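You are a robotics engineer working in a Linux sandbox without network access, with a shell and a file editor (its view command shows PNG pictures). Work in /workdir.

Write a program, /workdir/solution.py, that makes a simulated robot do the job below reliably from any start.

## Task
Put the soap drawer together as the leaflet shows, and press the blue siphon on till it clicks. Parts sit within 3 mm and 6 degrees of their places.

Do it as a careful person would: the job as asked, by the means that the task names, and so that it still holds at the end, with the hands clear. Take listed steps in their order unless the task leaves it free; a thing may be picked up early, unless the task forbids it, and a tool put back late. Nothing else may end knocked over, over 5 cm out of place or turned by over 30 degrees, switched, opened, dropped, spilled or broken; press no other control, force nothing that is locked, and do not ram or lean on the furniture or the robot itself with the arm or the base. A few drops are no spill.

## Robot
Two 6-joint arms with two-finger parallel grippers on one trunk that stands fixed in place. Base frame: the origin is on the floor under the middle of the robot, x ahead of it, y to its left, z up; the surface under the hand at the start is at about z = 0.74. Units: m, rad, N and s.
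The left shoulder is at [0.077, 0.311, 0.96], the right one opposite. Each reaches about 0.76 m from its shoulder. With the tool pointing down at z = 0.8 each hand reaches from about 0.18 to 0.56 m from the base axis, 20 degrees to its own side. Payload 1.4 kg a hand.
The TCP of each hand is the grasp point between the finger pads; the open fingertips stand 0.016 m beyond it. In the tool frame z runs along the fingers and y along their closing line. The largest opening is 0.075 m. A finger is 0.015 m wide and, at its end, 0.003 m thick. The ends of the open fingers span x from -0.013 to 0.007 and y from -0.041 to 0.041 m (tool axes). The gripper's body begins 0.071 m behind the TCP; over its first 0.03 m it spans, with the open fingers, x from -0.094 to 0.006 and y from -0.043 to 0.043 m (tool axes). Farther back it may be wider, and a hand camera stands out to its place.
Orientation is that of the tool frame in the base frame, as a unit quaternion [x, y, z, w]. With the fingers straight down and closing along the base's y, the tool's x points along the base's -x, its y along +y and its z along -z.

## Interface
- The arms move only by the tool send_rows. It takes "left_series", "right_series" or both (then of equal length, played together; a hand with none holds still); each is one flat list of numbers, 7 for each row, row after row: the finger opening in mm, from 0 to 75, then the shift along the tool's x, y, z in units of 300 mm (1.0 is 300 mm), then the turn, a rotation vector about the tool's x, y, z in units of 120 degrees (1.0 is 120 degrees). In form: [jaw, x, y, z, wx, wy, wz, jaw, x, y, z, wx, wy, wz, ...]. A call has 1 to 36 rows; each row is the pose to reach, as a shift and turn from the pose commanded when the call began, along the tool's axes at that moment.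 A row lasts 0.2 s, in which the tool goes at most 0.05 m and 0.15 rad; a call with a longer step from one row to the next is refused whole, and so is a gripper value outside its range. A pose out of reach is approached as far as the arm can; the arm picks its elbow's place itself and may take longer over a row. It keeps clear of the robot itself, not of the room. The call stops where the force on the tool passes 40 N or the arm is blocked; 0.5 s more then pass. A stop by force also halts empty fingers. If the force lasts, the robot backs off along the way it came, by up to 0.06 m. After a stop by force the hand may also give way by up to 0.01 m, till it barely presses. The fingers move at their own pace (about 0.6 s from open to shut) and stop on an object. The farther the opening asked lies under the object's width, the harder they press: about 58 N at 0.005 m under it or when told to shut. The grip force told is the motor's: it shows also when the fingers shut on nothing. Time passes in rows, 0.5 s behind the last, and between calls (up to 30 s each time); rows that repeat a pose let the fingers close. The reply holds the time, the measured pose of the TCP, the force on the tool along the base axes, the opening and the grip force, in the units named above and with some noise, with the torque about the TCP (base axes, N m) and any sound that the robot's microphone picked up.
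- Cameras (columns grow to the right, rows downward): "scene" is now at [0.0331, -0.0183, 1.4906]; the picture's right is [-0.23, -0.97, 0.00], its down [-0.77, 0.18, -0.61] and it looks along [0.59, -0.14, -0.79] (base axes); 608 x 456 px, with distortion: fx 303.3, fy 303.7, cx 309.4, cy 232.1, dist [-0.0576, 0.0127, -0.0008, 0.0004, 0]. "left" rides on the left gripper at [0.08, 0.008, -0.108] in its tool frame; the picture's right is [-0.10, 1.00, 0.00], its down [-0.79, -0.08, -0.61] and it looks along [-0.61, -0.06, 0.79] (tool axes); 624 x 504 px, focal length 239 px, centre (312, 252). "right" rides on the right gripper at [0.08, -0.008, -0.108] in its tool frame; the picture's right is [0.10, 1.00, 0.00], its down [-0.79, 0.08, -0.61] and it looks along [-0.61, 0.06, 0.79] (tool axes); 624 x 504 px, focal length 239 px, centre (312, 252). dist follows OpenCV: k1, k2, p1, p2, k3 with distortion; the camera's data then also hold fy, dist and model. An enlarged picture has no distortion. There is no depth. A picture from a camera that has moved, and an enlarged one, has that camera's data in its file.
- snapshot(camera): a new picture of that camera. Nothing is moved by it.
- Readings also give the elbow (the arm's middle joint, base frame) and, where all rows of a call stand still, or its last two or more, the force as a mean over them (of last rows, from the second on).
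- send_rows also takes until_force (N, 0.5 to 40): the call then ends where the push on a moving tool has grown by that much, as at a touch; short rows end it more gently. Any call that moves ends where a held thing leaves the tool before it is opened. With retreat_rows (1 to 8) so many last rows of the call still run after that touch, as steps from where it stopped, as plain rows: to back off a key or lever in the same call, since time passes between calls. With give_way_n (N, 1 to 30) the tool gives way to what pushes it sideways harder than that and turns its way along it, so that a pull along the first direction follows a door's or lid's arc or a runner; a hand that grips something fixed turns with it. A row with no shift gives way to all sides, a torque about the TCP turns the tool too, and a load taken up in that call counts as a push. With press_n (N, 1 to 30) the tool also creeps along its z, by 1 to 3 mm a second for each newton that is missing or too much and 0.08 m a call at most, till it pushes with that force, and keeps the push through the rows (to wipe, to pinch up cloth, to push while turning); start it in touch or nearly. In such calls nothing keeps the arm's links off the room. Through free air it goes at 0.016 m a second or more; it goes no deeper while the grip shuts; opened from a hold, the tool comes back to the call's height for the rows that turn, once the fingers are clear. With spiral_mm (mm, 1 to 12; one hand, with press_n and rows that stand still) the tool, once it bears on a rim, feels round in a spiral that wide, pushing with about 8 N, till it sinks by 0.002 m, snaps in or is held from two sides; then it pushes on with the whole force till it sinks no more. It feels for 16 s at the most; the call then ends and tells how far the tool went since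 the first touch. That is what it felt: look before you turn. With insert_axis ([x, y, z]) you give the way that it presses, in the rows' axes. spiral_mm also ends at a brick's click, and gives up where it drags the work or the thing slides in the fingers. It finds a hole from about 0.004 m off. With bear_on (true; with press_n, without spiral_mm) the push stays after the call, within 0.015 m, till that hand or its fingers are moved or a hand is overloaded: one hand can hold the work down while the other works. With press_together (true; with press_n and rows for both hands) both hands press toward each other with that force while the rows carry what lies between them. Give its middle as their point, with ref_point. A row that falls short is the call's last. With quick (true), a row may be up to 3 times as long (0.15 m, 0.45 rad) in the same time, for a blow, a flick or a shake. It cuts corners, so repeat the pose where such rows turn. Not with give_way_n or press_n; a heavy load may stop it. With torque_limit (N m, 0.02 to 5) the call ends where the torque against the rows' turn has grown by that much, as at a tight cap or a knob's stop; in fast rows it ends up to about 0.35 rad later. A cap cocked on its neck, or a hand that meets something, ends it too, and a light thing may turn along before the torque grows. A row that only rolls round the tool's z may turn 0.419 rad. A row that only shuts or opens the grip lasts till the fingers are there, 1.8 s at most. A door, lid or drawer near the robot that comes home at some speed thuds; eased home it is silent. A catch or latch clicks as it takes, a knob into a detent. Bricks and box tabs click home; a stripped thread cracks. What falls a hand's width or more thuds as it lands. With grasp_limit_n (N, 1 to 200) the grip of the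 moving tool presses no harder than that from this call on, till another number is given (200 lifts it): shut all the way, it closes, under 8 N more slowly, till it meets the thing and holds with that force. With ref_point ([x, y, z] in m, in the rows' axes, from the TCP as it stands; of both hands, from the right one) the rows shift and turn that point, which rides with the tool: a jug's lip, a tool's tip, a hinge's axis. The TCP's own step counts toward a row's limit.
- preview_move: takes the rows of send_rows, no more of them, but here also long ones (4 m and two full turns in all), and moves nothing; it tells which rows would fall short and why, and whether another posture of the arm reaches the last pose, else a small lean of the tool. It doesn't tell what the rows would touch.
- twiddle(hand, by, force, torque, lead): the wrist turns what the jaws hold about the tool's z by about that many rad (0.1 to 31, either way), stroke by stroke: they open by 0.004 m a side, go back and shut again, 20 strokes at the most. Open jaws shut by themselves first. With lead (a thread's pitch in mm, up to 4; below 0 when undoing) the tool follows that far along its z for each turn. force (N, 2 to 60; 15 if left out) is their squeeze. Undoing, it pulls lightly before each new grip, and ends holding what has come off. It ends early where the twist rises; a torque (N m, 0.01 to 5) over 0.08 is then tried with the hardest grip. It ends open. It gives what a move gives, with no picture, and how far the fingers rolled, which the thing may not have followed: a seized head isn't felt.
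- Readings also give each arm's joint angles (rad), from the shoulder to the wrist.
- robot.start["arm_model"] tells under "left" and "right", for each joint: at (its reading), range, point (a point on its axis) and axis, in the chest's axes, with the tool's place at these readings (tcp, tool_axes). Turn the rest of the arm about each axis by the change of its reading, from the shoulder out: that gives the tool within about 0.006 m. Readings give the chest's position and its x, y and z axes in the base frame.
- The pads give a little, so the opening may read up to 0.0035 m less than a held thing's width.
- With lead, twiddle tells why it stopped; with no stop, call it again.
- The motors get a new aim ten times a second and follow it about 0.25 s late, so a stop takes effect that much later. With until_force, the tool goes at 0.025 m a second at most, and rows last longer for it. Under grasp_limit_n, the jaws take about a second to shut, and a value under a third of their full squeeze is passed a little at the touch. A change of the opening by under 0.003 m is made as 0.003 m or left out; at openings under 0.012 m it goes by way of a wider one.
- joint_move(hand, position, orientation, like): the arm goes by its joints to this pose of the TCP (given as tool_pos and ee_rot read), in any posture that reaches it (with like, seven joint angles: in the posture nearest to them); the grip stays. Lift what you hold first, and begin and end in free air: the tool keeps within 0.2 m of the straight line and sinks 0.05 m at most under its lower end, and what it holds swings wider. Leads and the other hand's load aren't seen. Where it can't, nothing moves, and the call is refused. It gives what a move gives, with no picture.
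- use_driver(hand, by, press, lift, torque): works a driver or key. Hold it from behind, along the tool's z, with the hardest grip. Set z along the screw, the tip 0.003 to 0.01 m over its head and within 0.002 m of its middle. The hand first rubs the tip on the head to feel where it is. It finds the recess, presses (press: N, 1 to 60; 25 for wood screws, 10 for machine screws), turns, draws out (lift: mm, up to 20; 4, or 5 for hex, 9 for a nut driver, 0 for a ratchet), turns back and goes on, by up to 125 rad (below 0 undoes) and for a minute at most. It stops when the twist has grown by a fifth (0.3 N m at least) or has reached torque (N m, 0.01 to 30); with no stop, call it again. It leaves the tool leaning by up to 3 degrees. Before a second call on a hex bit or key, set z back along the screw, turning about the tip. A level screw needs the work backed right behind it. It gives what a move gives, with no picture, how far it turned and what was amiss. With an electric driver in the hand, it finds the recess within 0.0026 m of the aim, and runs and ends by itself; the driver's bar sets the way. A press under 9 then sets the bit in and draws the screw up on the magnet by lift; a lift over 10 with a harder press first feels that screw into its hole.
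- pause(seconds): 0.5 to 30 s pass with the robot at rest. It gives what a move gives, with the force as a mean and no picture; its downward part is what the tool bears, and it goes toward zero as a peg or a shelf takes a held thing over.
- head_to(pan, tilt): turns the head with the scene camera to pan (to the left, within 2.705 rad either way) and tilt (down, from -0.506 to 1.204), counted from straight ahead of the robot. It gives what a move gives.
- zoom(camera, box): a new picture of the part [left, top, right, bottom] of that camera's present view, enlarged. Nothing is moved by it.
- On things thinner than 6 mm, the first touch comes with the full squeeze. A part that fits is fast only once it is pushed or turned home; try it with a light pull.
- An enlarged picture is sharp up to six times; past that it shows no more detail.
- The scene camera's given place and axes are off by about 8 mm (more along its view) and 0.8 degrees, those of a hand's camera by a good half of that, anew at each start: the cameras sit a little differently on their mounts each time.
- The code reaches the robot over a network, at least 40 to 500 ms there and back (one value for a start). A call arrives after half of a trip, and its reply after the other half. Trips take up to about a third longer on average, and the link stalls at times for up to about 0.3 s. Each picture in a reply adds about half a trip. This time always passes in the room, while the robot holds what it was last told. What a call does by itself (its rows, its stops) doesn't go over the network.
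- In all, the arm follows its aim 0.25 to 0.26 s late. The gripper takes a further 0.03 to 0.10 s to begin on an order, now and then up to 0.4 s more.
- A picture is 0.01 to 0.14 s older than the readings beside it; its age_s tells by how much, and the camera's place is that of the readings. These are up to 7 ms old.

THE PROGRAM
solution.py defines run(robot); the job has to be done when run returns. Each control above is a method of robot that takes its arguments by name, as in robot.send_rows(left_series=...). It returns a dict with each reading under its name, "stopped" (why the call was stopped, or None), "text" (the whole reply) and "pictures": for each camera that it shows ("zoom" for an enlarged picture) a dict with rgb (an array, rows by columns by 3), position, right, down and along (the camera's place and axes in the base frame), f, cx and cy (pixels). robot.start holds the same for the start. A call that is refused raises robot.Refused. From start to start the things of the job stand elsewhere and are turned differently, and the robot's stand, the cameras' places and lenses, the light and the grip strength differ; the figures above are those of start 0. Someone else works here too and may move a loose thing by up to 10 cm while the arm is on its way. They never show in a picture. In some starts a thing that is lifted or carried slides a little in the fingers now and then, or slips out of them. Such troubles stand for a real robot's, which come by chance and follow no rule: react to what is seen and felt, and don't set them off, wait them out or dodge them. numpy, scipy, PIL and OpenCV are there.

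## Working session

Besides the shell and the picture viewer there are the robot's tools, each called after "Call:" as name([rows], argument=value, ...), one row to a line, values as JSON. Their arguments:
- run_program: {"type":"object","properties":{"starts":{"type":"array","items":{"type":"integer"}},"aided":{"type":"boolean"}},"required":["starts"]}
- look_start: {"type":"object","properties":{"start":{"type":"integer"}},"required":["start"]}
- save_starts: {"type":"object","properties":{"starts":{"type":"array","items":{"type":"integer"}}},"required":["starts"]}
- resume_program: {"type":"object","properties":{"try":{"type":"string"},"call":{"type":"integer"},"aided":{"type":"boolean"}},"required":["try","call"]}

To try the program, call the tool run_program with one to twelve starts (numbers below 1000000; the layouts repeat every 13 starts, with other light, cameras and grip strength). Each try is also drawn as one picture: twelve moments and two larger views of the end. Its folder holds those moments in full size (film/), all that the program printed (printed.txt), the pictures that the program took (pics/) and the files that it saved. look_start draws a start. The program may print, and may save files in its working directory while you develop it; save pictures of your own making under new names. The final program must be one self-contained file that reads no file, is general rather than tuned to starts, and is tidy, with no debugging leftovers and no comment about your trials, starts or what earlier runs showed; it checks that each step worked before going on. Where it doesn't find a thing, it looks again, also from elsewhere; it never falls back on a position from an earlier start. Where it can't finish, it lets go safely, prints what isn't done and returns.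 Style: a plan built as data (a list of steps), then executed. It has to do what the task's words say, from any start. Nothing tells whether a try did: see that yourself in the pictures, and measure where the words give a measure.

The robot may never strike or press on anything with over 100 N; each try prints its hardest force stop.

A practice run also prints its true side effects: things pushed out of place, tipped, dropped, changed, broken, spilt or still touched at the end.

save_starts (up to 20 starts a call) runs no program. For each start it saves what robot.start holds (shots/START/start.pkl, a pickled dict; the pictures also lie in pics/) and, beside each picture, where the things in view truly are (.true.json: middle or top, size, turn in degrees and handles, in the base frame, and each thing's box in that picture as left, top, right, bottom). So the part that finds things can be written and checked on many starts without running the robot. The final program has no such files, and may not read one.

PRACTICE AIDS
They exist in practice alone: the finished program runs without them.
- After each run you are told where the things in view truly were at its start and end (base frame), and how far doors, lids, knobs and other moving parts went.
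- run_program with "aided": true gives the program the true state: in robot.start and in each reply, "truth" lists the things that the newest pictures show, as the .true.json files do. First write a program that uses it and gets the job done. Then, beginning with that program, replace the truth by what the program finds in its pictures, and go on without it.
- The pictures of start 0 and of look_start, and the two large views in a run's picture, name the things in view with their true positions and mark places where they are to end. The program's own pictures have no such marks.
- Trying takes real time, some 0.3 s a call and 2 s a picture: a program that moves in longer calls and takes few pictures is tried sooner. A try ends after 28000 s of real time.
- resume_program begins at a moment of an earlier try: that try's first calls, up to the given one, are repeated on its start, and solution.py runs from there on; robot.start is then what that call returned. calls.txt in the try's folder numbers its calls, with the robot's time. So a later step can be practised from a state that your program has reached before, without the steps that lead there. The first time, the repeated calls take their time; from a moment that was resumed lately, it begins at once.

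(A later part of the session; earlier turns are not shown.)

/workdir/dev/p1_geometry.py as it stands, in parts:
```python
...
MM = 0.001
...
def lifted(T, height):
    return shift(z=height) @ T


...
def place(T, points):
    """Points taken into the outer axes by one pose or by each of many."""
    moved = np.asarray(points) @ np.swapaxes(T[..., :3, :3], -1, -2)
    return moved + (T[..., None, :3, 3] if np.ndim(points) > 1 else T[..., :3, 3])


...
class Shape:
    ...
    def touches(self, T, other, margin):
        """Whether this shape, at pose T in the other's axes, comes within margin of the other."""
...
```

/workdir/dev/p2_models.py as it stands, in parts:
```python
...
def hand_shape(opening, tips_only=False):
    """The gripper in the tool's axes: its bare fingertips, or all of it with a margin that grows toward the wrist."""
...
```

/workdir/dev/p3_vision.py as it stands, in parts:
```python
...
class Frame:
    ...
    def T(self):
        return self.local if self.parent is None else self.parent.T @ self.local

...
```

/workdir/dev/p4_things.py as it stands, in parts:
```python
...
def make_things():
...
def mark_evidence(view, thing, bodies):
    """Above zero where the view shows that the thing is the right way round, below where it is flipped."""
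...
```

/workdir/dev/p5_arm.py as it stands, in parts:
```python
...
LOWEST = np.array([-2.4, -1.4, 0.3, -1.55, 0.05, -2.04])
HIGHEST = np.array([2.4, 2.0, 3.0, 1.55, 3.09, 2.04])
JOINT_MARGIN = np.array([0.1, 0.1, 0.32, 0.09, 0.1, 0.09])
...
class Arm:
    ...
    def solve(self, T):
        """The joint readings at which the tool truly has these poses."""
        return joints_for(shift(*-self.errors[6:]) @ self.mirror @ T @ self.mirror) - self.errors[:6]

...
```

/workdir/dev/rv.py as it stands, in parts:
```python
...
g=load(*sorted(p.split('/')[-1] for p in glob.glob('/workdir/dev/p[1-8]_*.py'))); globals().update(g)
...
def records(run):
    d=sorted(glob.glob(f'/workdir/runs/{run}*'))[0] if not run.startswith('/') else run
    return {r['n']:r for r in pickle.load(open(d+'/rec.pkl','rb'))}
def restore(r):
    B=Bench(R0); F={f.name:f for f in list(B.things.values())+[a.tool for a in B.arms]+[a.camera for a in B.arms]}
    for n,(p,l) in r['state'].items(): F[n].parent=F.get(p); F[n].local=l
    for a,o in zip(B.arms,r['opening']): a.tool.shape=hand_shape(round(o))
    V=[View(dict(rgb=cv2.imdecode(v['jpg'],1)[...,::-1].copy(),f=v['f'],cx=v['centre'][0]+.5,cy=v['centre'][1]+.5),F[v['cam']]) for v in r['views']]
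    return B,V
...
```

```bash
cd /workdir/dev; grep -E "search|table" /workdir/runs/024_start5/log.txt | head -12 | cut -c1-120; python rv.py 024_start7 2 024_start5 2 -c 2 -s 0.6
```

```text
  search tray (array([640.,  80., 767.]), None, False) 
  search tray (array([622.,  55., 767.]), None, False) 
  table#1 c14 known ['tr']
  search block (array([ 563., -172.,  753.]), None, False) 
  search cover False 
  search front (array([454., 236., 779.]), None, False) 
  search siphon (array([ 408., -125.,  749.]), None, False) 
  table#2 c28 known ['tr', 'bl', 'fr', 'si']
  search gauge False 
  search divider False 
  search cover (array([492., 388., 752.]), None, False) 
  table#3 c39 known ['tr', 'bl', 'co', 'fr', 'si']
```

View /tmp/a.png

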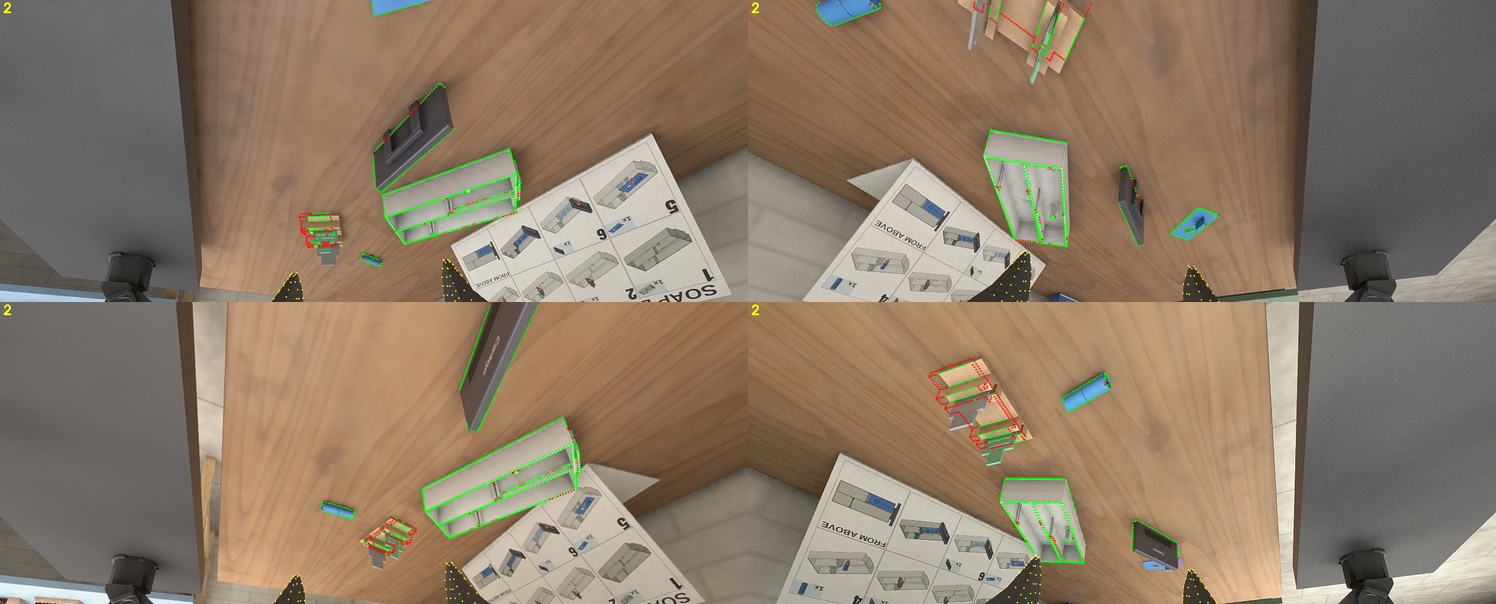

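```bash
cd /workdir/dev; grep -vE "send|anchor|fingers" /workdir/runs/024_start11/log.txt | sed -n 8,48p | cut -c1-150; grep -A12 "STEP front" /workdir/runs/024_start11/log.txt | cut -c1-170
```

```text
  search siphon (array([431., -45., 749.]), None, False) 
  table#2 c30 known ['tr', 'bl', 'ga', 'di', 'co', 'fr', 'si']
  look#3 c35 r tool[0.3 1.1 1.4 0.1 -0.8 0.0] tr0.66/628
close_on c35 t28 front/left lean 0>0 w14 from [433.  89. 740.] to [329.  90. 740.]
  look#4 c38 l tool[4.2 -1.3 -0.5 0.2 -0.4 0.3] tr0.85/308 co0.92/306 fr0.67/437 si0.85/101
  look#5 c40 l tool[-0.3 -0.3 0.2 0.1 0.1 -0.1] co0.93/168 fr0.89/193
  look#6 c42 l tool[-0.1 -0.1 0.5 0.0 0.0 0.0] co0.94/136 fr0.87/194
  look#7 c45 l tool[-0.2 0.6 -1.0 -0.3 0.0 -0.2] co0.94/193 fr0.79/164 slid[-0.1 -0.1 -0.5 0.4 0.2 0.0]
set_down c45 t61 
   !! 46 t66 stopped in row 16 (left hand): the held thing left the tool
RECOVER it slipped out of the left hand
  table#8 c55 known ['tr', 'bl', 'ga', 'di', 'co', 'si']
  search front (array([339.,  95., 778.]), None, 0) 9
  table#10 c65 known ['tr', 'bl', 'ga', 'di', 'co', 'fr', 'si']
  table#11 c75 known ['tr', 'bl', 'ga', 'di', 'co', 'fr', 'si']
  look#12 c80 r tool[0.9 0.5 2.7 0.1 -0.3 -0.0] tr0.67/640 si0.82/125
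close_on c80 t97 front/left lean 1>0 w14 SLANT from [342.  98. 739.] to [277. 137. 740.]
  look#13 c83 l tool[-0.1 1.0 -0.4 0.1 -0.1 -0.2] tr0.79/320 co0.89/206 fr0.42/292 LOST front
RECOVER the front is not where it was
  table#14 c94 known ['tr', 'bl', 'ga', 'di', 'co', 'si']
  search front (array([338.,  96., 778.]), None, 1) 15
  table#16 c104 known ['tr', 'bl', 'ga', 'di', 'co', 'fr', 'si']
  table#17 c114 known ['tr', 'bl', 'ga', 'di', 'co', 'fr', 'si']
  table#18 c124 known ['tr', 'bl', 'ga', 'di', 'co', 'fr', 'si']
  look#19 c129 r tool[0.8 -1.7 2.4 -0.2 0.0 -0.3] tr0.66/640 si0.73/126
close_on c129 t166 front/left lean 1>0 w14 SLANT from [342.  99. 738.] to [277. 137. 740.]
  look#20 c132 l tool[-0.1 1.4 0.1 -0.1 -0.2 -0.1] tr0.81/320 co0.86/215 fr0.43/293
  look#21 c134 l tool[-0.1 0.0 -0.0 0.0 0.0 -0.0] fr0.44/207 si0.81/22
  look#22 c136 l tool[-0.0 0.0 0.1 -0.0 0.0 -0.0] fr0.45/210
  look#23 c139 l tool[-0.2 -0.0 -0.2 0.1 0.1 -0.1] fr0.52/152 slid[-0.1 0.1 -0.2 0.1 -0.2 -0.1]
set_down c139 t201 
  look#24 c143 l tool[2.6 0.4 1.7 0.6 0.2 0.3] fr0.53/512 slid[0.4 -0.4 -0.3 0.3 0.4 0.1]
  look#25 c146 l tool[-0.2 -0.0 -0.1 0.1 -0.0 -0.2] fr0.51/450 slid[0.4 -0.1 -0.3 0.1 0.3 0.1]
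  table#26 c157 known ['tr', 'bl', 'ga', 'di', 'co', 'fr', 'si']
  look#27 c160 l tool[0.1 1.4 1.1 0.1 -0.0 0.3] tr0.82/640
close_on c160 t226 siphon/right lean 44>45 w18 from [468. -43. 749.] to [280.  -0. 740.]
  look#28 c163 r tool[-3.9 -7.9 -5.1 -1.1 0.9 0.3] tr0.69/277 bl0.79/183 si0.87/390
  look#29 c165 r tool[-0.1 0.2 0.0 0.0 -0.1 0.0] si0.83/320
  look#30 c167 r tool[-0.0 -0.1 -0.4 -0.0 0.0 -0.0] tr0.60/25 si0.78/320
  look#31 c170 r tool[-0.1 -0.0 -0.3 -0.0 0.1 -0.0] tr0.43/27 si0.67/320 slid[0.4 -0.2 -0.2 0.3 0.0 0.3]
set_down c170 t255 
STEP front
  table#90 c391 known ['tr', 'bl', 'ga', 'di', 'co', 'fr', 'si']
  look#91 c394 r tool[1.0 1.8 2.6 -0.3 0.3 0.1] tr0.82/640 bl0.64/138 ga0.82/150 di0.54/131 co0.76/104 fr0.44/127
close_on c394 t582 front/left lean 10>9 w14 tray from [276. 139. 740.] to [477.  82. 740.]
  look#92 c397 l tool[-0.4 0.8 1.2 -0.1 -0.2 0.3] tr0.92/201 fr0.51/299
  look#93 c399 l tool[-0.1 -0.2 0.2 -0.0 -0.0 -0.1] fr0.53/204
  look#94 c401 l tool[-0.1 -0.0 0.2 -0.0 -0.0 -0.0] fr0.52/205
   send c402 l n2 jaw12.9 read-cmd[0.0 -0.4 0.2 0.1 0.1 0.0] F[-1.2  0.9  1.2]
  look#95 c404 l tool[0.0 0.2 0.2 0.1 -0.0 0.0] fr0.55/156 slid[0.1 0.1 0.1 0.1 -0.5 -0.1]
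thread c404 t614 
  look#96 c408 l tool[1.0 2.2 -0.5 0.1 0.3 -0.2] tr0.88/595 bl0.81/467 di0.41/91 co0.80/373 fr0.65/545 si0.54/129 slid[0.9 0.1 -0.5 -0.1 0.4 -0.0] seat[-1.2 -4.1 72.4 -1.
  look#97 c411 l tool[-0.4 -0.3 0.4 0.1 -0.1 0.0] tr0.90/323 bl0.78/315 di0.42/28 co0.83/261 fr0.62/481 si0.57/169 slid[-0.0 0.1 0.1 -0.1 0.1 -0.0] seat[0.2 0.5 57.8 -0.0
   send c412 l n5 jaw12.9 read-cmd[0.8 0.0 2.1 0.1 -0.0 0.1] F[-2.2  1.6 -2. ]
```

```bash
cd /workdir/dev; python rv.py 024_start11 9 20:1 21 96:1 96:2 -c 3 -s 0.7; cat > t20.py <<'E'
from rv import *
R=records('024_start11')
for n in (4,9,10,13,15,16,17,18,20,21,24,91,92,96,97):
    B,V=restore(R[n]); th=B.things['front']
    print(n,[round(mark_evidence(v,th,B.bodies),2) for v in V],end='; ')
E
python t20.py
```

```text
4 [0.0, 0.0]; 9 [0.0, np.float64(-0.2)]; 10 [0.0, np.float64(0.18)]; 13 [0.0, 0.0]; 15 [0.0, np.float64(-0.02)]; 16 [0.0, np.float64(0.06)]; 17 [0.0, np.float64(0.08)]; 18 [0.0, np.float64(0.17)]; 20 [0.0, 0.0]; 21 [0.0]; 24 [0.0, 0.0, np.float64(-0.3)]; 91 [np.float64(-0.29), 0.0]; 92 [0.0, 0.0]; 96 [0.0, 0.0, np.float64(-0.83)]; 97 [0.0, np.float64(-0.82)]; 
```

View /tmp/a.png

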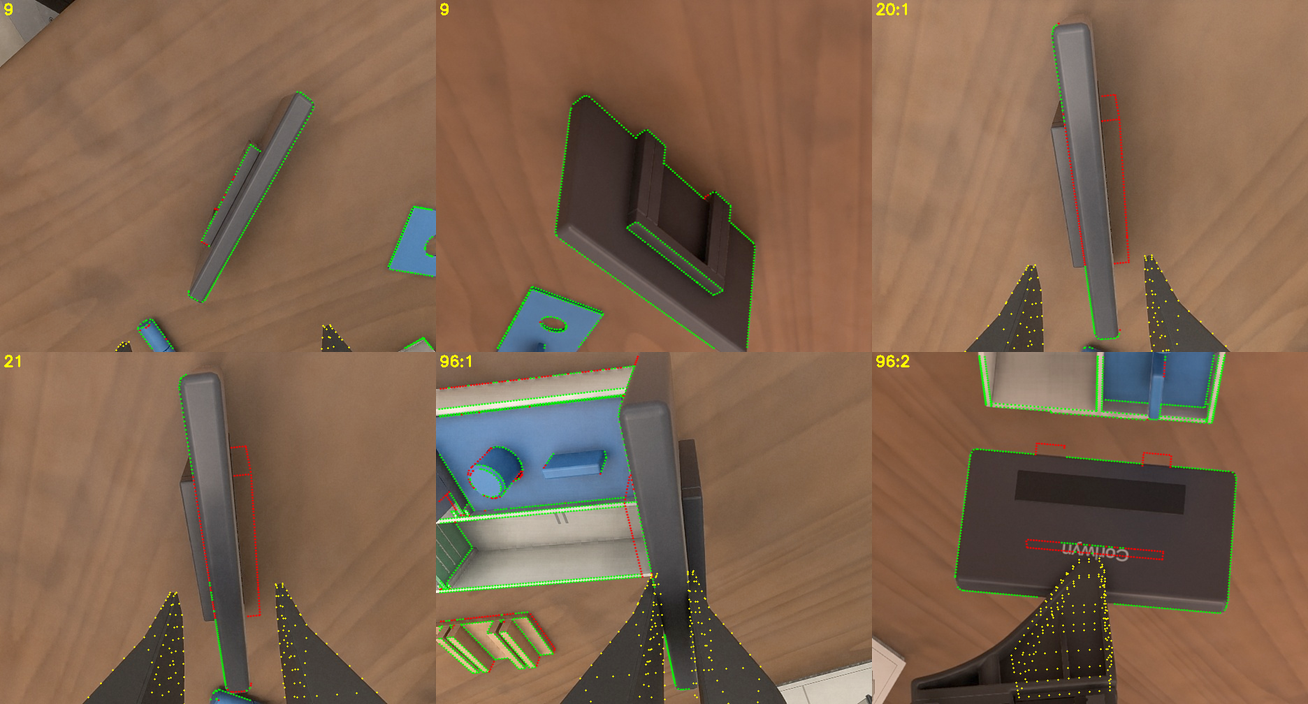

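```bash
cd /workdir/dev; grep -A22 "STEP siphon" /workdir/runs/024_start5/log.txt | grep -v send| cut -c1-150;  grep -m1 -B14 "RECOVER the siphon does" /workdir/runs/024_start5/log.txt | cut -c1-190 | tail -7
```

```text
STEP siphon
  table#58 c304 known ['tr', 'bl', 'ga', 'di', 'co', 'fr', 'si']
  look#59 c307 l tool[1.2 -0.3 0.4 0.6 0.0 0.5] tr0.83/640 bl0.75/322 ga0.80/155 di0.48/139
close_on c307 t379 siphon/right lean 44>45 w18 from [ 445. -126.  749.] to [ 325. -135.  740.]
  look#60 c310 r tool[2.5 -2.6 1.1 -0.4 0.3 1.0] tr0.79/253 bl0.82/146 si0.89/404
  look#61 c312 r tool[-0.2 0.3 0.3 0.1 -0.1 0.0] bl0.64/100 si0.79/320
  look#62 c314 r tool[0.6 -0.0 0.3 0.1 -0.2 0.0] bl0.58/193 si0.68/320
  look#63 c317 r tool[-0.4 0.1 -1.4 0.1 0.1 0.0] bl0.67/126 si0.60/320 slid[-0.3 0.0 -0.4 -0.1 -0.4 -0.1]
set_down c317 t405 
  look#64 c322 r tool[2.0 1.3 2.8 -0.8 -0.1 0.7] tr0.85/328 bl0.79/302 di0.40/65 si0.65/534 slid[-0.5 -0.0 0.7 0.0 0.5 -0.0]
  look#65 c325 r tool[-0.2 -0.0 -0.0 -0.0 0.0 0.0] si0.62/460 di0.31/54 slid[-0.1 -0.0 0.1 0.0 0.0 0.0]
  table#66 c337 known ['tr', 'bl', 'ga', 'di', 'co', 'fr', 'si']
  look#67 c340 l tool[0.0 2.1 1.4 0.6 -0.4 -0.1] tr0.76/553 bl0.77/191 ga0.82/121 di0.37/103 fr0.92/327
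close_on c340 t435 siphon/right lean 0>0 w18 tray from [ 325. -133.  740.] to [360.  42. 747.]
  look#68 c343 r tool[2.1 -0.5 0.7 -0.5 -0.3 0.3] tr0.89/286 di0.47/49 si0.71/375
  look#69 c345 r tool[0.0 -0.1 -0.9 -0.1 0.1 0.0] si0.74/320
  look#70 c347 r tool[-0.1 0.1 0.1 0.0 0.0 0.0] si0.78/320
  look#71 c350 r tool[0.0 0.0 0.0 0.0 0.0 0.0] si0.72/320 slid[-0.2 0.6 0.3 -0.8 -0.0 -0.0]
thread c350 t458 
   send c385 r n5 jaw17.0 read-cmd[-0.9 0.7 8.1 0.8 0.4 -0.0] F[ 1.5 -0.2 16.9]
  look#83 c387 r tool[1.0 -0.4 2.1 0.2 -0.1 -0.3] tr0.86/619 ga0.91/137 si0.74/288 bl0.89/241 slid[-0.1 -0.0 -0.0 -0.1 -0.0 -0.0] seat[0.2 1.0 30.3 0.5 0.9 -0.3]
  look#84 c390 r tool[-1.8 0.7 -1.8 -0.1 0.1 0.2] tr0.85/590 si0.76/295 bl0.87/193 slid[0.0 0.0 0.1 0.0 -0.0 0.0] seat[-2.8 -0.2 30.8 -0.1 0.1 0.3]
  look#85 c393 r tool[0.2 -0.0 0.1 -0.1 -0.0 0.0] tr0.86/598 si0.75/292 bl0.87/193 slid[-0.0 -0.0 -0.0 0.1 -0.0 0.0] seat[0.0 -0.1 32.1 -0.2 0.1 0.2]
   send c394 r n5 jaw17.0 read-cmd[-0.5 0.6 8.3 0.6 0.4 0.1] F[ 1.4 -0.6 15.9]
  look#86 c396 r tool[0.8 -0.4 1.9 0.2 0.0 -0.3] tr0.86/622 ga0.92/136 si0.73/289 bl0.88/249 slid[-0.0 -0.0 0.1 -0.1 0.1 -0.0] seat[0.1 0.7 30.2 0.3 0.9 -0.2]
RECOVER the siphon does not thread in
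```

```bash
cd /workdir/dev; python rv.py 024_start5 60:1 61 69 -c 3 -s 0.6; cat > t20.py <<'E'
from rv import *
R=records('024_start5')
for n in list(range(2,26))+list(range(58,71)):
    B,V=restore(R[n]); th=B.things['siphon']
    if th.known: print(n,int(np.degrees(np.arctan2(th.T[1,2],th.T[0,2]))),[round(float(mark_evidence(v,th,B.bodies)),2) for v in V],end='; ')
E
python t20.py
```

```text
2 -179 [0.04, 0.33]; 3 -179 [0.22, 0.19]; 4 -179 [0.04, 0.05]; 5 -179 [0.0, 0.31]; 6 -179 [0.17, 0.0]; 7 -179 [0.08, 0.05]; 8 -179 [0.0, 0.31]; 9 -179 [0.1, 0.32]; 10 -179 [-0.1, 0.3]; 11 -179 [0.06, 0.29]; 12 -179 [0.0, 0.31]; 13 -179 [0.03, 0.0]; 14 -179 [0.01, 0.25]; 15 -179 [0.1, 0.31]; 16 -179 [-0.05, 0.32]; 17 -179 [0.0, 0.26]; 18 -179 [0.13, 0.26]; 19 -179 [0.0, 0.0]; 20 -179 [0.0, 0.0]; 21 -179 [0.0]; 22 -179 [0.0]; 23 -179 [0.0]; 24 -179 [0.0, 0.0, 0.0]; 25 -179 [0.0, 0.0]; 58 -178 [0.13, 0.22]; 59 -178 [0.15, 0.07]; 60 -178 [-0.74, -0.53]; 61 -178 [-0.85]; 62 -178 [-0.95]; 63 -178 [-0.95]; 64 90 [-0.95, -0.95, -0.49]; 65 26 [-0.95, -0.52]; 66 -4 [-0.6, -0.84]; 67 69 [0.29, 0.0]; 68 176 [-0.91, -0.91]; 69 -166 [-0.87]; 70 -170 [-0.81]; 
```

View /tmp/a.png

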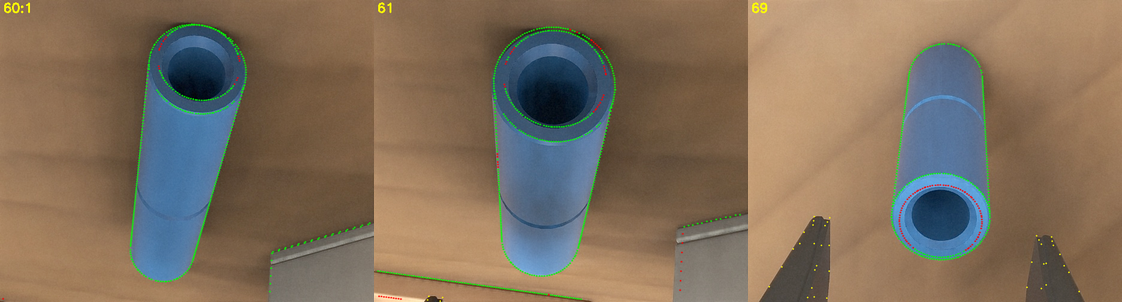

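```bash
cd /workdir/dev; grep -A62 "STEP divider" /workdir/runs/024_start10/log.txt | sed -n '9,24p;36,50p' | sed -E 's/(tr|bl|co|ga|fr)[01]\.[0-9]+\/[0-9]+ //g' | cut -c1-170; grep -B4 "tray is not" /workdir/runs/024_start10/log.txt | cut -c1-150
```

```text
  look#35 c150 r tool[-0.2 -0.1 -1.2 -0.2 -0.1 0.8] di0.48/131 slid[-0.1 -0.0 0.0 0.2 -0.4 -0.1]
thread c150 t241 
  look#36 c154 r tool[0.7 1.8 0.2 -0.0 -0.1 -0.2] di0.65/272 slid[-0.7 -0.1 -3.3 -0.2 -6.1 -0.0] seat[1.4 2.3 80.0 -5.8 -0.6 0.5]
  look#37 c157 r tool[-0.1 0.6 0.3 -0.2 -0.0 0.0] di0.71/221 slid[-0.1 0.0 0.2 -0.0 0.1 0.1] seat[0.4 -1.4 57.2 -0.4 0.1 -0.7]
  look#38 c160 r tool[0.2 -0.5 0.1 -0.1 -0.1 -0.1] di0.69/219 slid[-0.1 -0.0 0.2 0.0 0.0 0.1] seat[-0.1 -1.2 56.0 -0.3 0.1 0.0]
   send c161 r n5 jaw2.0 read-cmd[-0.6 -0.3 -0.4 -0.2 -0.2 0.0] F[-1.9 -0.7  0.8]
  look#39 c163 r tool[0.2 0.1 0.2 -0.1 0.2 -0.1] di0.65/177 slid[-0.1 0.1 0.3 -0.1 -0.0 0.1] seat[-0.3 -0.3 41.9 -0.3 -0.0 -0.1]
push_home c163 t261 
   !! 164 t266 stops so far: 1, the hardest at 47 N | stopped in row 9 (right hand): the force on the tool passed its limit at 47 N (the readings are from after the stop)
   send c164 r n10 jaw2.0 read-cmd[-3.6 0.5 43.4 2.4 0.8 0.4] F[-0.4  0.4  4.7]
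  look#40 c166 r tool[0.8 -0.6 0.6 -0.1 0.0 -0.2] di0.62/178 slid[0.0 0.1 0.3 -0.1 -0.5 0.1] seat[-0.2 3.0 40.1 2.0 -0.6 -0.2]
   send c167 r n2 jaw17.2 read-cmd[-0.3 -0.3 -0.2 -0.2 0.2 -0.1] F[-0.9 -0.4  1.2]
  look#41 c170 r tool[-0.8 1.1 -1.7 0.0 0.1 0.2] di0.51/220 bl0.76/320
  table#42 c178 known ['tr', 'bl', 'ga', 'di', 'co', 'fr', 'si']
  look#43 c181 l tool[0.1 2.1 0.3 -0.2 0.2 -0.0] co0.94/137
close_on c181 t281 divider/right lean 0>0 w3 tray from [422. -65. 783.] to [422. -64. 743.]
push_home c204 t326 
   !! 205 t330 stops so far: 2, the hardest at 50 N | stopped in row 7 (right hand): the force on the tool passed its limit at 50 N (the readings are from after the stop)
   send c205 r n10 jaw2.0 read-cmd[-3.0 1.3 49.0 1.8 0.4 0.6] F[ 1.7  0.3 10.1]
  look#52 c207 r tool[0.9 -0.6 0.6 -0.0 -0.2 -0.3] di0.56/179 slid[0.2 0.1 0.4 -0.2 -0.3 0.3] seat[0.7 2.6 45.1 1.4 -0.9 -0.3]
   send c208 r n2 jaw17.2 read-cmd[-1.2 -0.9 -1.6 -0.6 0.2 -0.0] F[-0.4 -0.8  1.1]
  look#53 c211 r tool[-0.6 0.5 -1.5 0.1 0.1 0.2] di0.15/242 LOST divider
  table#54 c219 known ['tr', 'bl', 'ga', 'di', 'co', 'fr', 'si']
  look#55 c222 l tool[-0.5 0.7 0.2 -0.1 0.1 -0.1] di0.29/80 co0.93/140
close_on c222 t346 divider/right lean 1>0 w3 tray from [420. -65. 786.] to [420. -65. 743.]
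  look#56 c225 r tool[-0.0 -0.1 0.2 0.1 -0.4 -0.3] di0.18/248 LOST divider
RECOVER the divider is not where it was
  table#57 c233 known ['tr', 'bl', 'ga', 'di', 'co', 'fr', 'si']
  look#58 c236 l tool[-0.9 1.2 0.5 -0.1 0.2 -0.0] di0.26/81 LOST divider
close_on c236 t373 divider/right lean 1>0 w3 tray from [421. -65. 786.] to [420. -65. 743.]
  look#59 c239 r tool[0.3 0.2 0.1 0.1 -0.4 -0.3] di0.19/247 LOST divider
  look#10 c56 l tool[2.5 0.6 1.1 -0.2 0.7 -0.1] tr0.73/621 di0.48/13
close_on c56 t76 tray/right lean 25>24 w3 from [598. -27. 740.] to [405. -40. 740.]
  look#11 c59 r tool[8.6 -7.7 5.0 -0.4 0.4 0.1] tr0.88/640 co0.94/156
  look#12 c61 r tool[0.3 -0.1 0.3 -0.0 -0.1 0.0] tr0.03/279 fr0.00/16 LOST tray
RECOVER the tray is not where it was
```

```bash
cd /workdir/dev; python rv.py 024_start10 11:1 12 36:1 38 39 40 53 -c 4 -s 0.6
```

```text
(no output)
```

View /tmp/a.png

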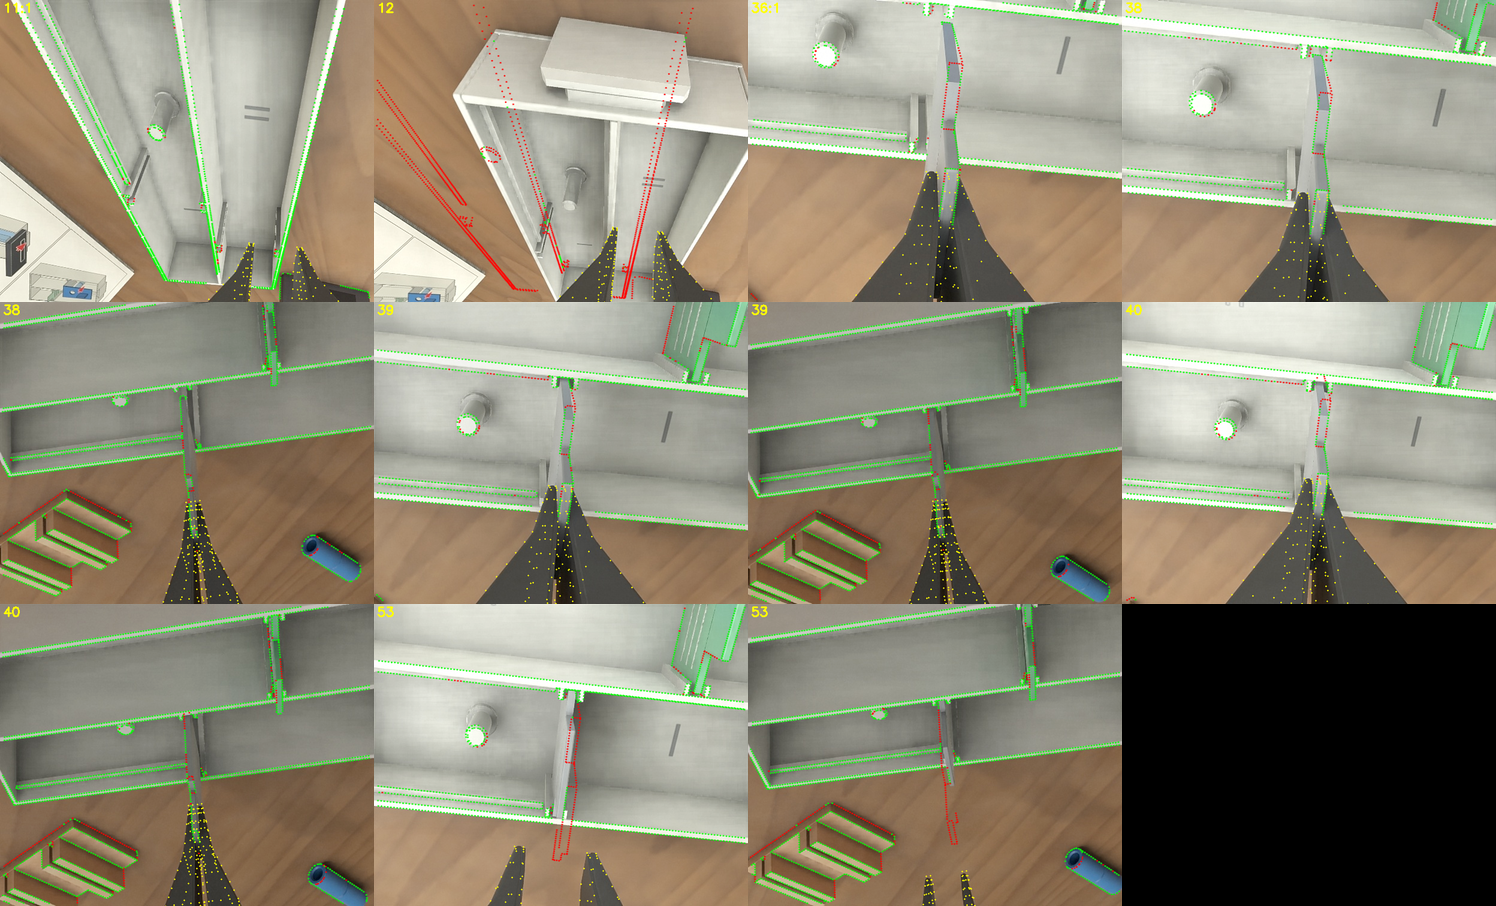

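```bash
cd /workdir/dev; f() { sed -E 's/(tr|bl|co|ga|di)[01]\.[0-9]+\/[0-9]+ //g; s/tool\[[^]]*\] //; s/slid\[[^]]*\] //' | cut -c1-130; }; grep -B7 "shut to 20" /workdir/runs/024_start8/log.txt | f; echo; grep -A40 "STEP front" /workdir/runs/024_start6/log.txt | grep -A1 send | grep -v '^--' | sed -n '3,14p' | f; echo;  grep -B7 -A3 "no clear way" /workdir/runs/024_start2/log.txt | f; for s in 2 4 6 8 9 12; do grep -A200 "STEP front" /workdir/runs/024_start$s/log.txt | grep -A3 push_home | tail -1 | grep -o 'seat.*'; done
```

```text
close_on c283 t391 front/left lean 40>39 w14 from [622.  42. 740.] to [322.  47. 740.]
  look#76 c286 l fr0.70/424
  look#77 c288 l fr0.74/276
  look#78 c290 l fr0.75/266
  look#79 c292 l fr0.87/178
  look#80 c294 l fr0.87/236
   send c295 l n2 jaw20.6 read-cmd[-0.5 -0.5 -3.2 -0.1 -0.2 -0.0] F[ 3.6 -1.2  0. ]
RECOVER the fingers shut to 20.6 mm on the front

   send c328 l n5 jaw12.9 read-cmd[4.3 -2.0 6.3 -0.7 -1.1 0.0] F[-1.3  0.5  6. ]
  look#88 c330 l fr0.81/559 si0.67/155 seat[-1.1 6.7 50.8 1.4 0.2 0.0]
   send c337 l n5 jaw12.9 read-cmd[3.9 -2.0 6.2 -0.8 -1.1 0.0] F[-1.8  0.9  8.8]
  look#91 c339 l fr0.82/556 si0.67/165 seat[-1.0 6.6 50.8 1.4 0.0 0.1]
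   send c343 l n5 jaw12.9 read-cmd[3.8 -2.6 6.5 -0.6 -1.2 -0.0] F[-1.9  1.5  7.3]
  look#93 c345 l fr0.81/557 si0.66/166 seat[-0.9 7.0 50.9 1.4 0.1 0.1]
   send c352 l n5 jaw12.9 read-cmd[3.9 -1.6 5.4 -0.8 -1.2 -0.1] F[-2.9  0.5  4.7]
  look#96 c354 l fr0.82/556 si0.68/172 seat[-0.4 2.1 49.4 1.6 -0.1 0.6]
   send c361 l n5 jaw12.9 read-cmd[3.5 -2.5 5.6 -0.8 -1.0 -0.1] F[-1.1  1.1  5.8]
  look#99 c363 l fr0.82/557 si0.68/176 seat[-0.3 2.1 49.6 1.3 -0.1 0.9]
   send c379 l n5 jaw12.9 read-cmd[3.4 -2.6 6.3 -0.5 -1.3 -0.0] F[-1.5  1.3  7.4]
  look#104 c381 l fr0.81/556 si0.68/164 seat[-0.8 6.5 50.8 1.4 0.3 0.1]

  look#50 c213 r si0.78/434 slid[-0.0 -0.0 0.0 0.0 -0.1 0.0]
  look#51 c216 r si0.80/360 slid[0.1 0.1 -0.1 0.0 0.1 -0.1]
   send c217 r n4 jaw16.8 read-cmd[0.6 -0.2 1.4 -0.2 0.2 -0.1] F[-1.6  0.7  4.7]
   send c218 r n2 jaw31.6 read-cmd[0.5 -0.6 0.9 0.1 0.3 -0.3] F[-1.1  0.7  1.5]
  table#52 c227 known ['tr', 'bl', 'ga', 'di', 'co', 'fr', 'si']
  look#53 c230 r co0.91/300
close_on c230 t348 siphon/left lean 44>45 w18 from [ 399. -198.  749.] to [280. 135. 740.]
RECOVER no clear way for the left arm
  table#54 c236 known ['tr', 'bl', 'ga', 'di', 'co', 'fr', 'si']
  look#55 c239 l co0.90/149
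close_on c239 t368 siphon/right lean 33>55 w18 from [ 399. -198.  749.] to [280. 180. 740.]
```

```bash
cd /workdir/dev; for s in 2 4 6 8 9 12; do echo "s$s: $(sed -n '/STEP front/,$p' /workdir/runs/024_start$s/log.txt | grep -oE 'seat\[[^]]*\]|^push_home|send .* n5 jaw1[23]' | sed -E 's/send.*/>/; s/seat//' | tr '\n' ' ' | grep -oE '\[[^]]*\] > \[[^]]*\]|push_home \[[^]]*\]' | tr '\n' ';')"; done;  python rv.py 024_start6 87 88 024_start8 80 -c 3 -s 0.75
```

```text
s2: [0.4 -0.1 57.4 0.0 -0.1 -0.0] > [-0.0 -0.3 43.7 -0.1 -0.1 -0.1];push_home [0.2 0.1 0.7 0.2 -0.2 0.1];
s4: [-0.3 -0.7 55.4 -0.3 -0.1 0.2] > [-0.6 -1.2 50.3 0.1 0.1 0.2];[0.0 -0.2 56.3 -0.2 0.0 0.1] > [0.2 -0.8 44.1 -0.3 -0.0 0.1];push_home [-0.2 -0.1 0.5 0.1 0.0 -0.2];
s6: [0.1 -0.4 56.3 -0.0 0.3 0.0] > [-1.1 6.7 50.8 1.4 0.2 0.0];[0.1 -0.3 56.9 -0.0 0.0 0.1] > [-1.0 6.6 50.8 1.4 0.0 0.1];[-0.2 -0.9 55.3 -0.1 0.1 0.0] > [-0.9 7.0 50.9 1.4 0.1 0.1];[-0.4 0.3 56.1 0.3 -0.1 -0.0] > [-0.4 2.1 49.4 1.6 -0.1 0.6];[-0.2 -0.6 54.5 -0.1 -0.1 -0.0] > [-0.3 2.1 49.6 1.3 -0.1 0.9];[-0.7 -0.2 56.3 -0.1 0.3 0.1] > [-0.8 6.5 50.8 1.4 0.3 0.1];[0.1 -0.4 54.7 0.2 0.1 -0.0] > [0.2 0.6 42.9 0.3 0.0 -0.1];push_home [-0.3 0.4 0.5 0.1 -0.0 0.5];
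s8: [-0.7 -0.8 55.8 -0.2 -0.1 -0.1] > [-0.9 -0.8 49.9 -0.1 -0.4 -0.1];[-0.2 -0.0 55.3 -0.2 -0.0 -0.1] > [-0.7 -0.8 50.0 0.1 -0.5 0.0];[0.0 -1.2 55.2 -0.2 0.2 -0.1] > [0.2 0.2 42.8 0.1 -0.4 0.0];push_home [0.3 0.5 0.6 0.2 -0.6 0.1];
s9: [-0.6 -1.1 55.7 -0.3 0.3 -0.1] > [-1.0 -0.4 50.2 0.1 0.2 -0.1];[-0.6 0.2 56.3 0.1 -0.0 0.1] > [-0.9 0.5 50.2 0.0 0.0 0.1];[1.2 0.0 55.1 -0.0 -0.2 0.0] > [1.1 0.1 54.9 0.0 -0.6 -0.1];[-0.0 -0.9 54.7 -0.4 -0.1 -0.1] > [0.2 -0.0 40.9 -0.2 -0.2 -0.1];push_home [0.5 -0.5 0.7 0.1 -0.2 -0.3];
s12: [-0.2 0.9 56.2 -0.1 -0.2 -0.0] > [0.5 0.3 43.4 -0.2 -0.2 0.1];push_home [0.3 0.3 1.0 -0.1 -0.3 0.0];
```

View /tmp/a.png

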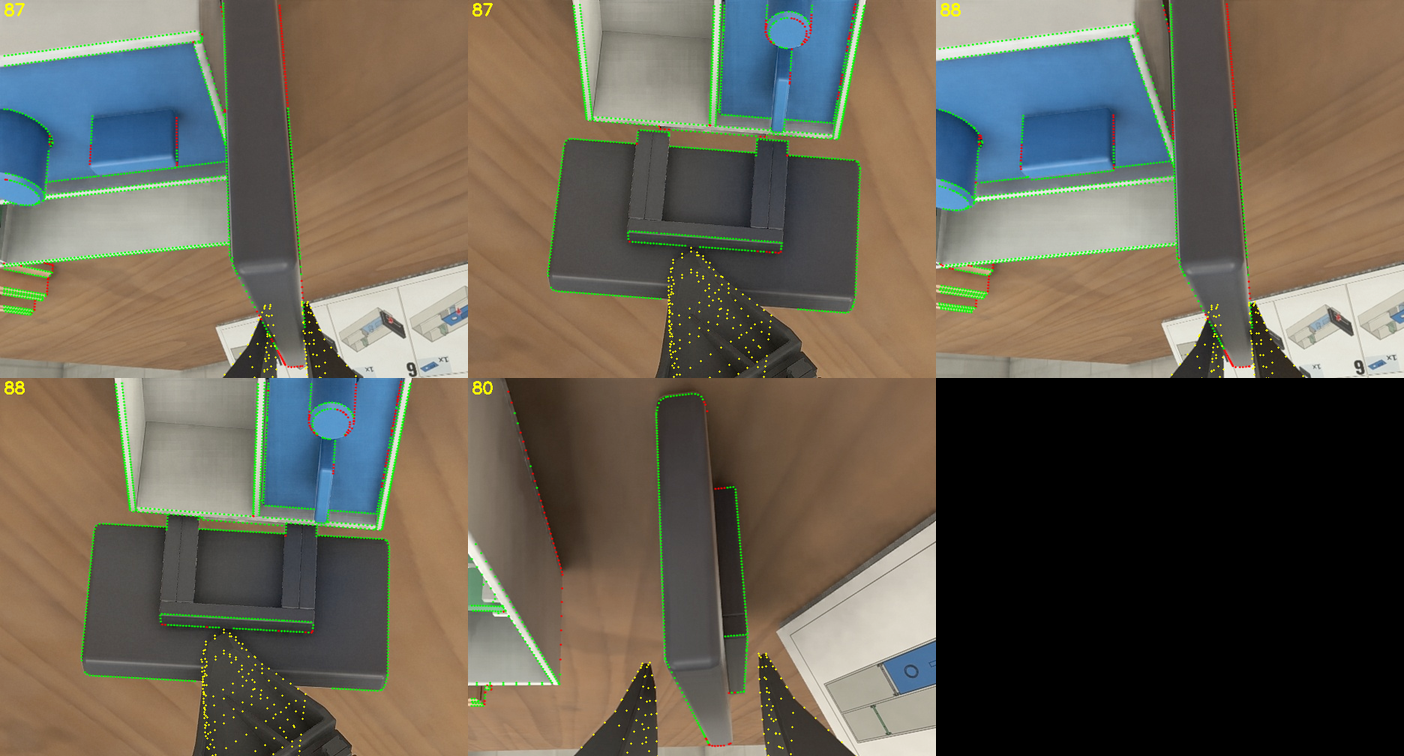

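```bash
cd /workdir/dev; grep anchor /workdir/runs/024_start1/log.txt | tail -1; cat > t21.py <<'E'
from rv import *
T=make_things()
for n,t in T.items():
    bad=[g for g in t.grips if hand_shape(round(g.width+3)).touches(g.hold,t.shape,0)]
    print(n,len(t.grips),len(bad),[( (place(g.hold,(0,0,.01))/MM).round().astype(int).tolist(),int(round(np.degrees(np.arccos(-g.hold[2,2]))))) for g in bad][:14] if n!='divider' else '')
R=records('024_start1'); n=max(R); B,V=restore(R[n]); th=B.things['front']; print(th.middle, np.degrees(np.arctan2(th.T[1,0],th.T[0,0])))
a=B.arms[0]
for gi,gr in enumerate(th.grips):
    Tt=th.T@gr.take; q=a.solve(np.array([Tt,lifted(Tt,.06)])); room=(np.minimum(q-LOWEST,HIGHEST-q)-JOINT_MARGIN)
    if room.min()>-0.1: print(gi,gr.cost,room.min(0).round(2))
E
python t21.py
```

```text
  anchor [483.3 -41.8] [array([-0.4, -1.3, -0.9, -2.3, -1.8,  0.5,  0.3,  0.7, -3. ]), array([-0.1, -0.3, -0.2, -0.4,  1.4, -0.8, -0.3,  0.8, -0.9])]
tray 140 74 [([-95, -57, 42], 45), ([-95, -57, 42], 45), ([-95, -57, 42], 45), ([-95, -57, 42], 25), ([-95, -57, 42], 0), ([-95, -57, 42], 45), ([-95, -2, 42], 45), ([-95, -2, 42], 45), ([-95, -2, 42], 45), ([-95, -2, 42], 25), ([-95, -2, 42], 0), ([-95, -2, 42], 45), ([-95, 58, 42], 45), ([-95, 58, 42], 45)]
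block 0 0 []
gauge 82 2 [([9, -20, 25], 90), ([9, 20, 25], 90)]
divider 82 2 
cover 56 4 [([-24, 0, 12], 50), ([-24, 0, 12], 50), ([-24, 0, 12], 50), ([-24, 0, 12], 50)]
front 126 24 [([0, -25, 68], 50), ([0, -25, 68], 50), ([0, 0, 68], 50), ([0, 0, 68], 50), ([0, 25, 68], 50), ([0, 25, 68], 50), ([0, 0, 68], 58), ([0, 0, 68], 58), ([0, 0, 68], 58), ([0, 0, 68], 58), ([0, 0, 68], 58), ([0, 0, 68], 58), ([0, 0, 68], 58), ([0, 0, 68], 58)]
siphon 60 0 []
[0.7324 0.1914 0.7791] 2.5737679708243415
69 4.75 [ 2.26  0.6  -0.07  1.    0.84  1.53]
```

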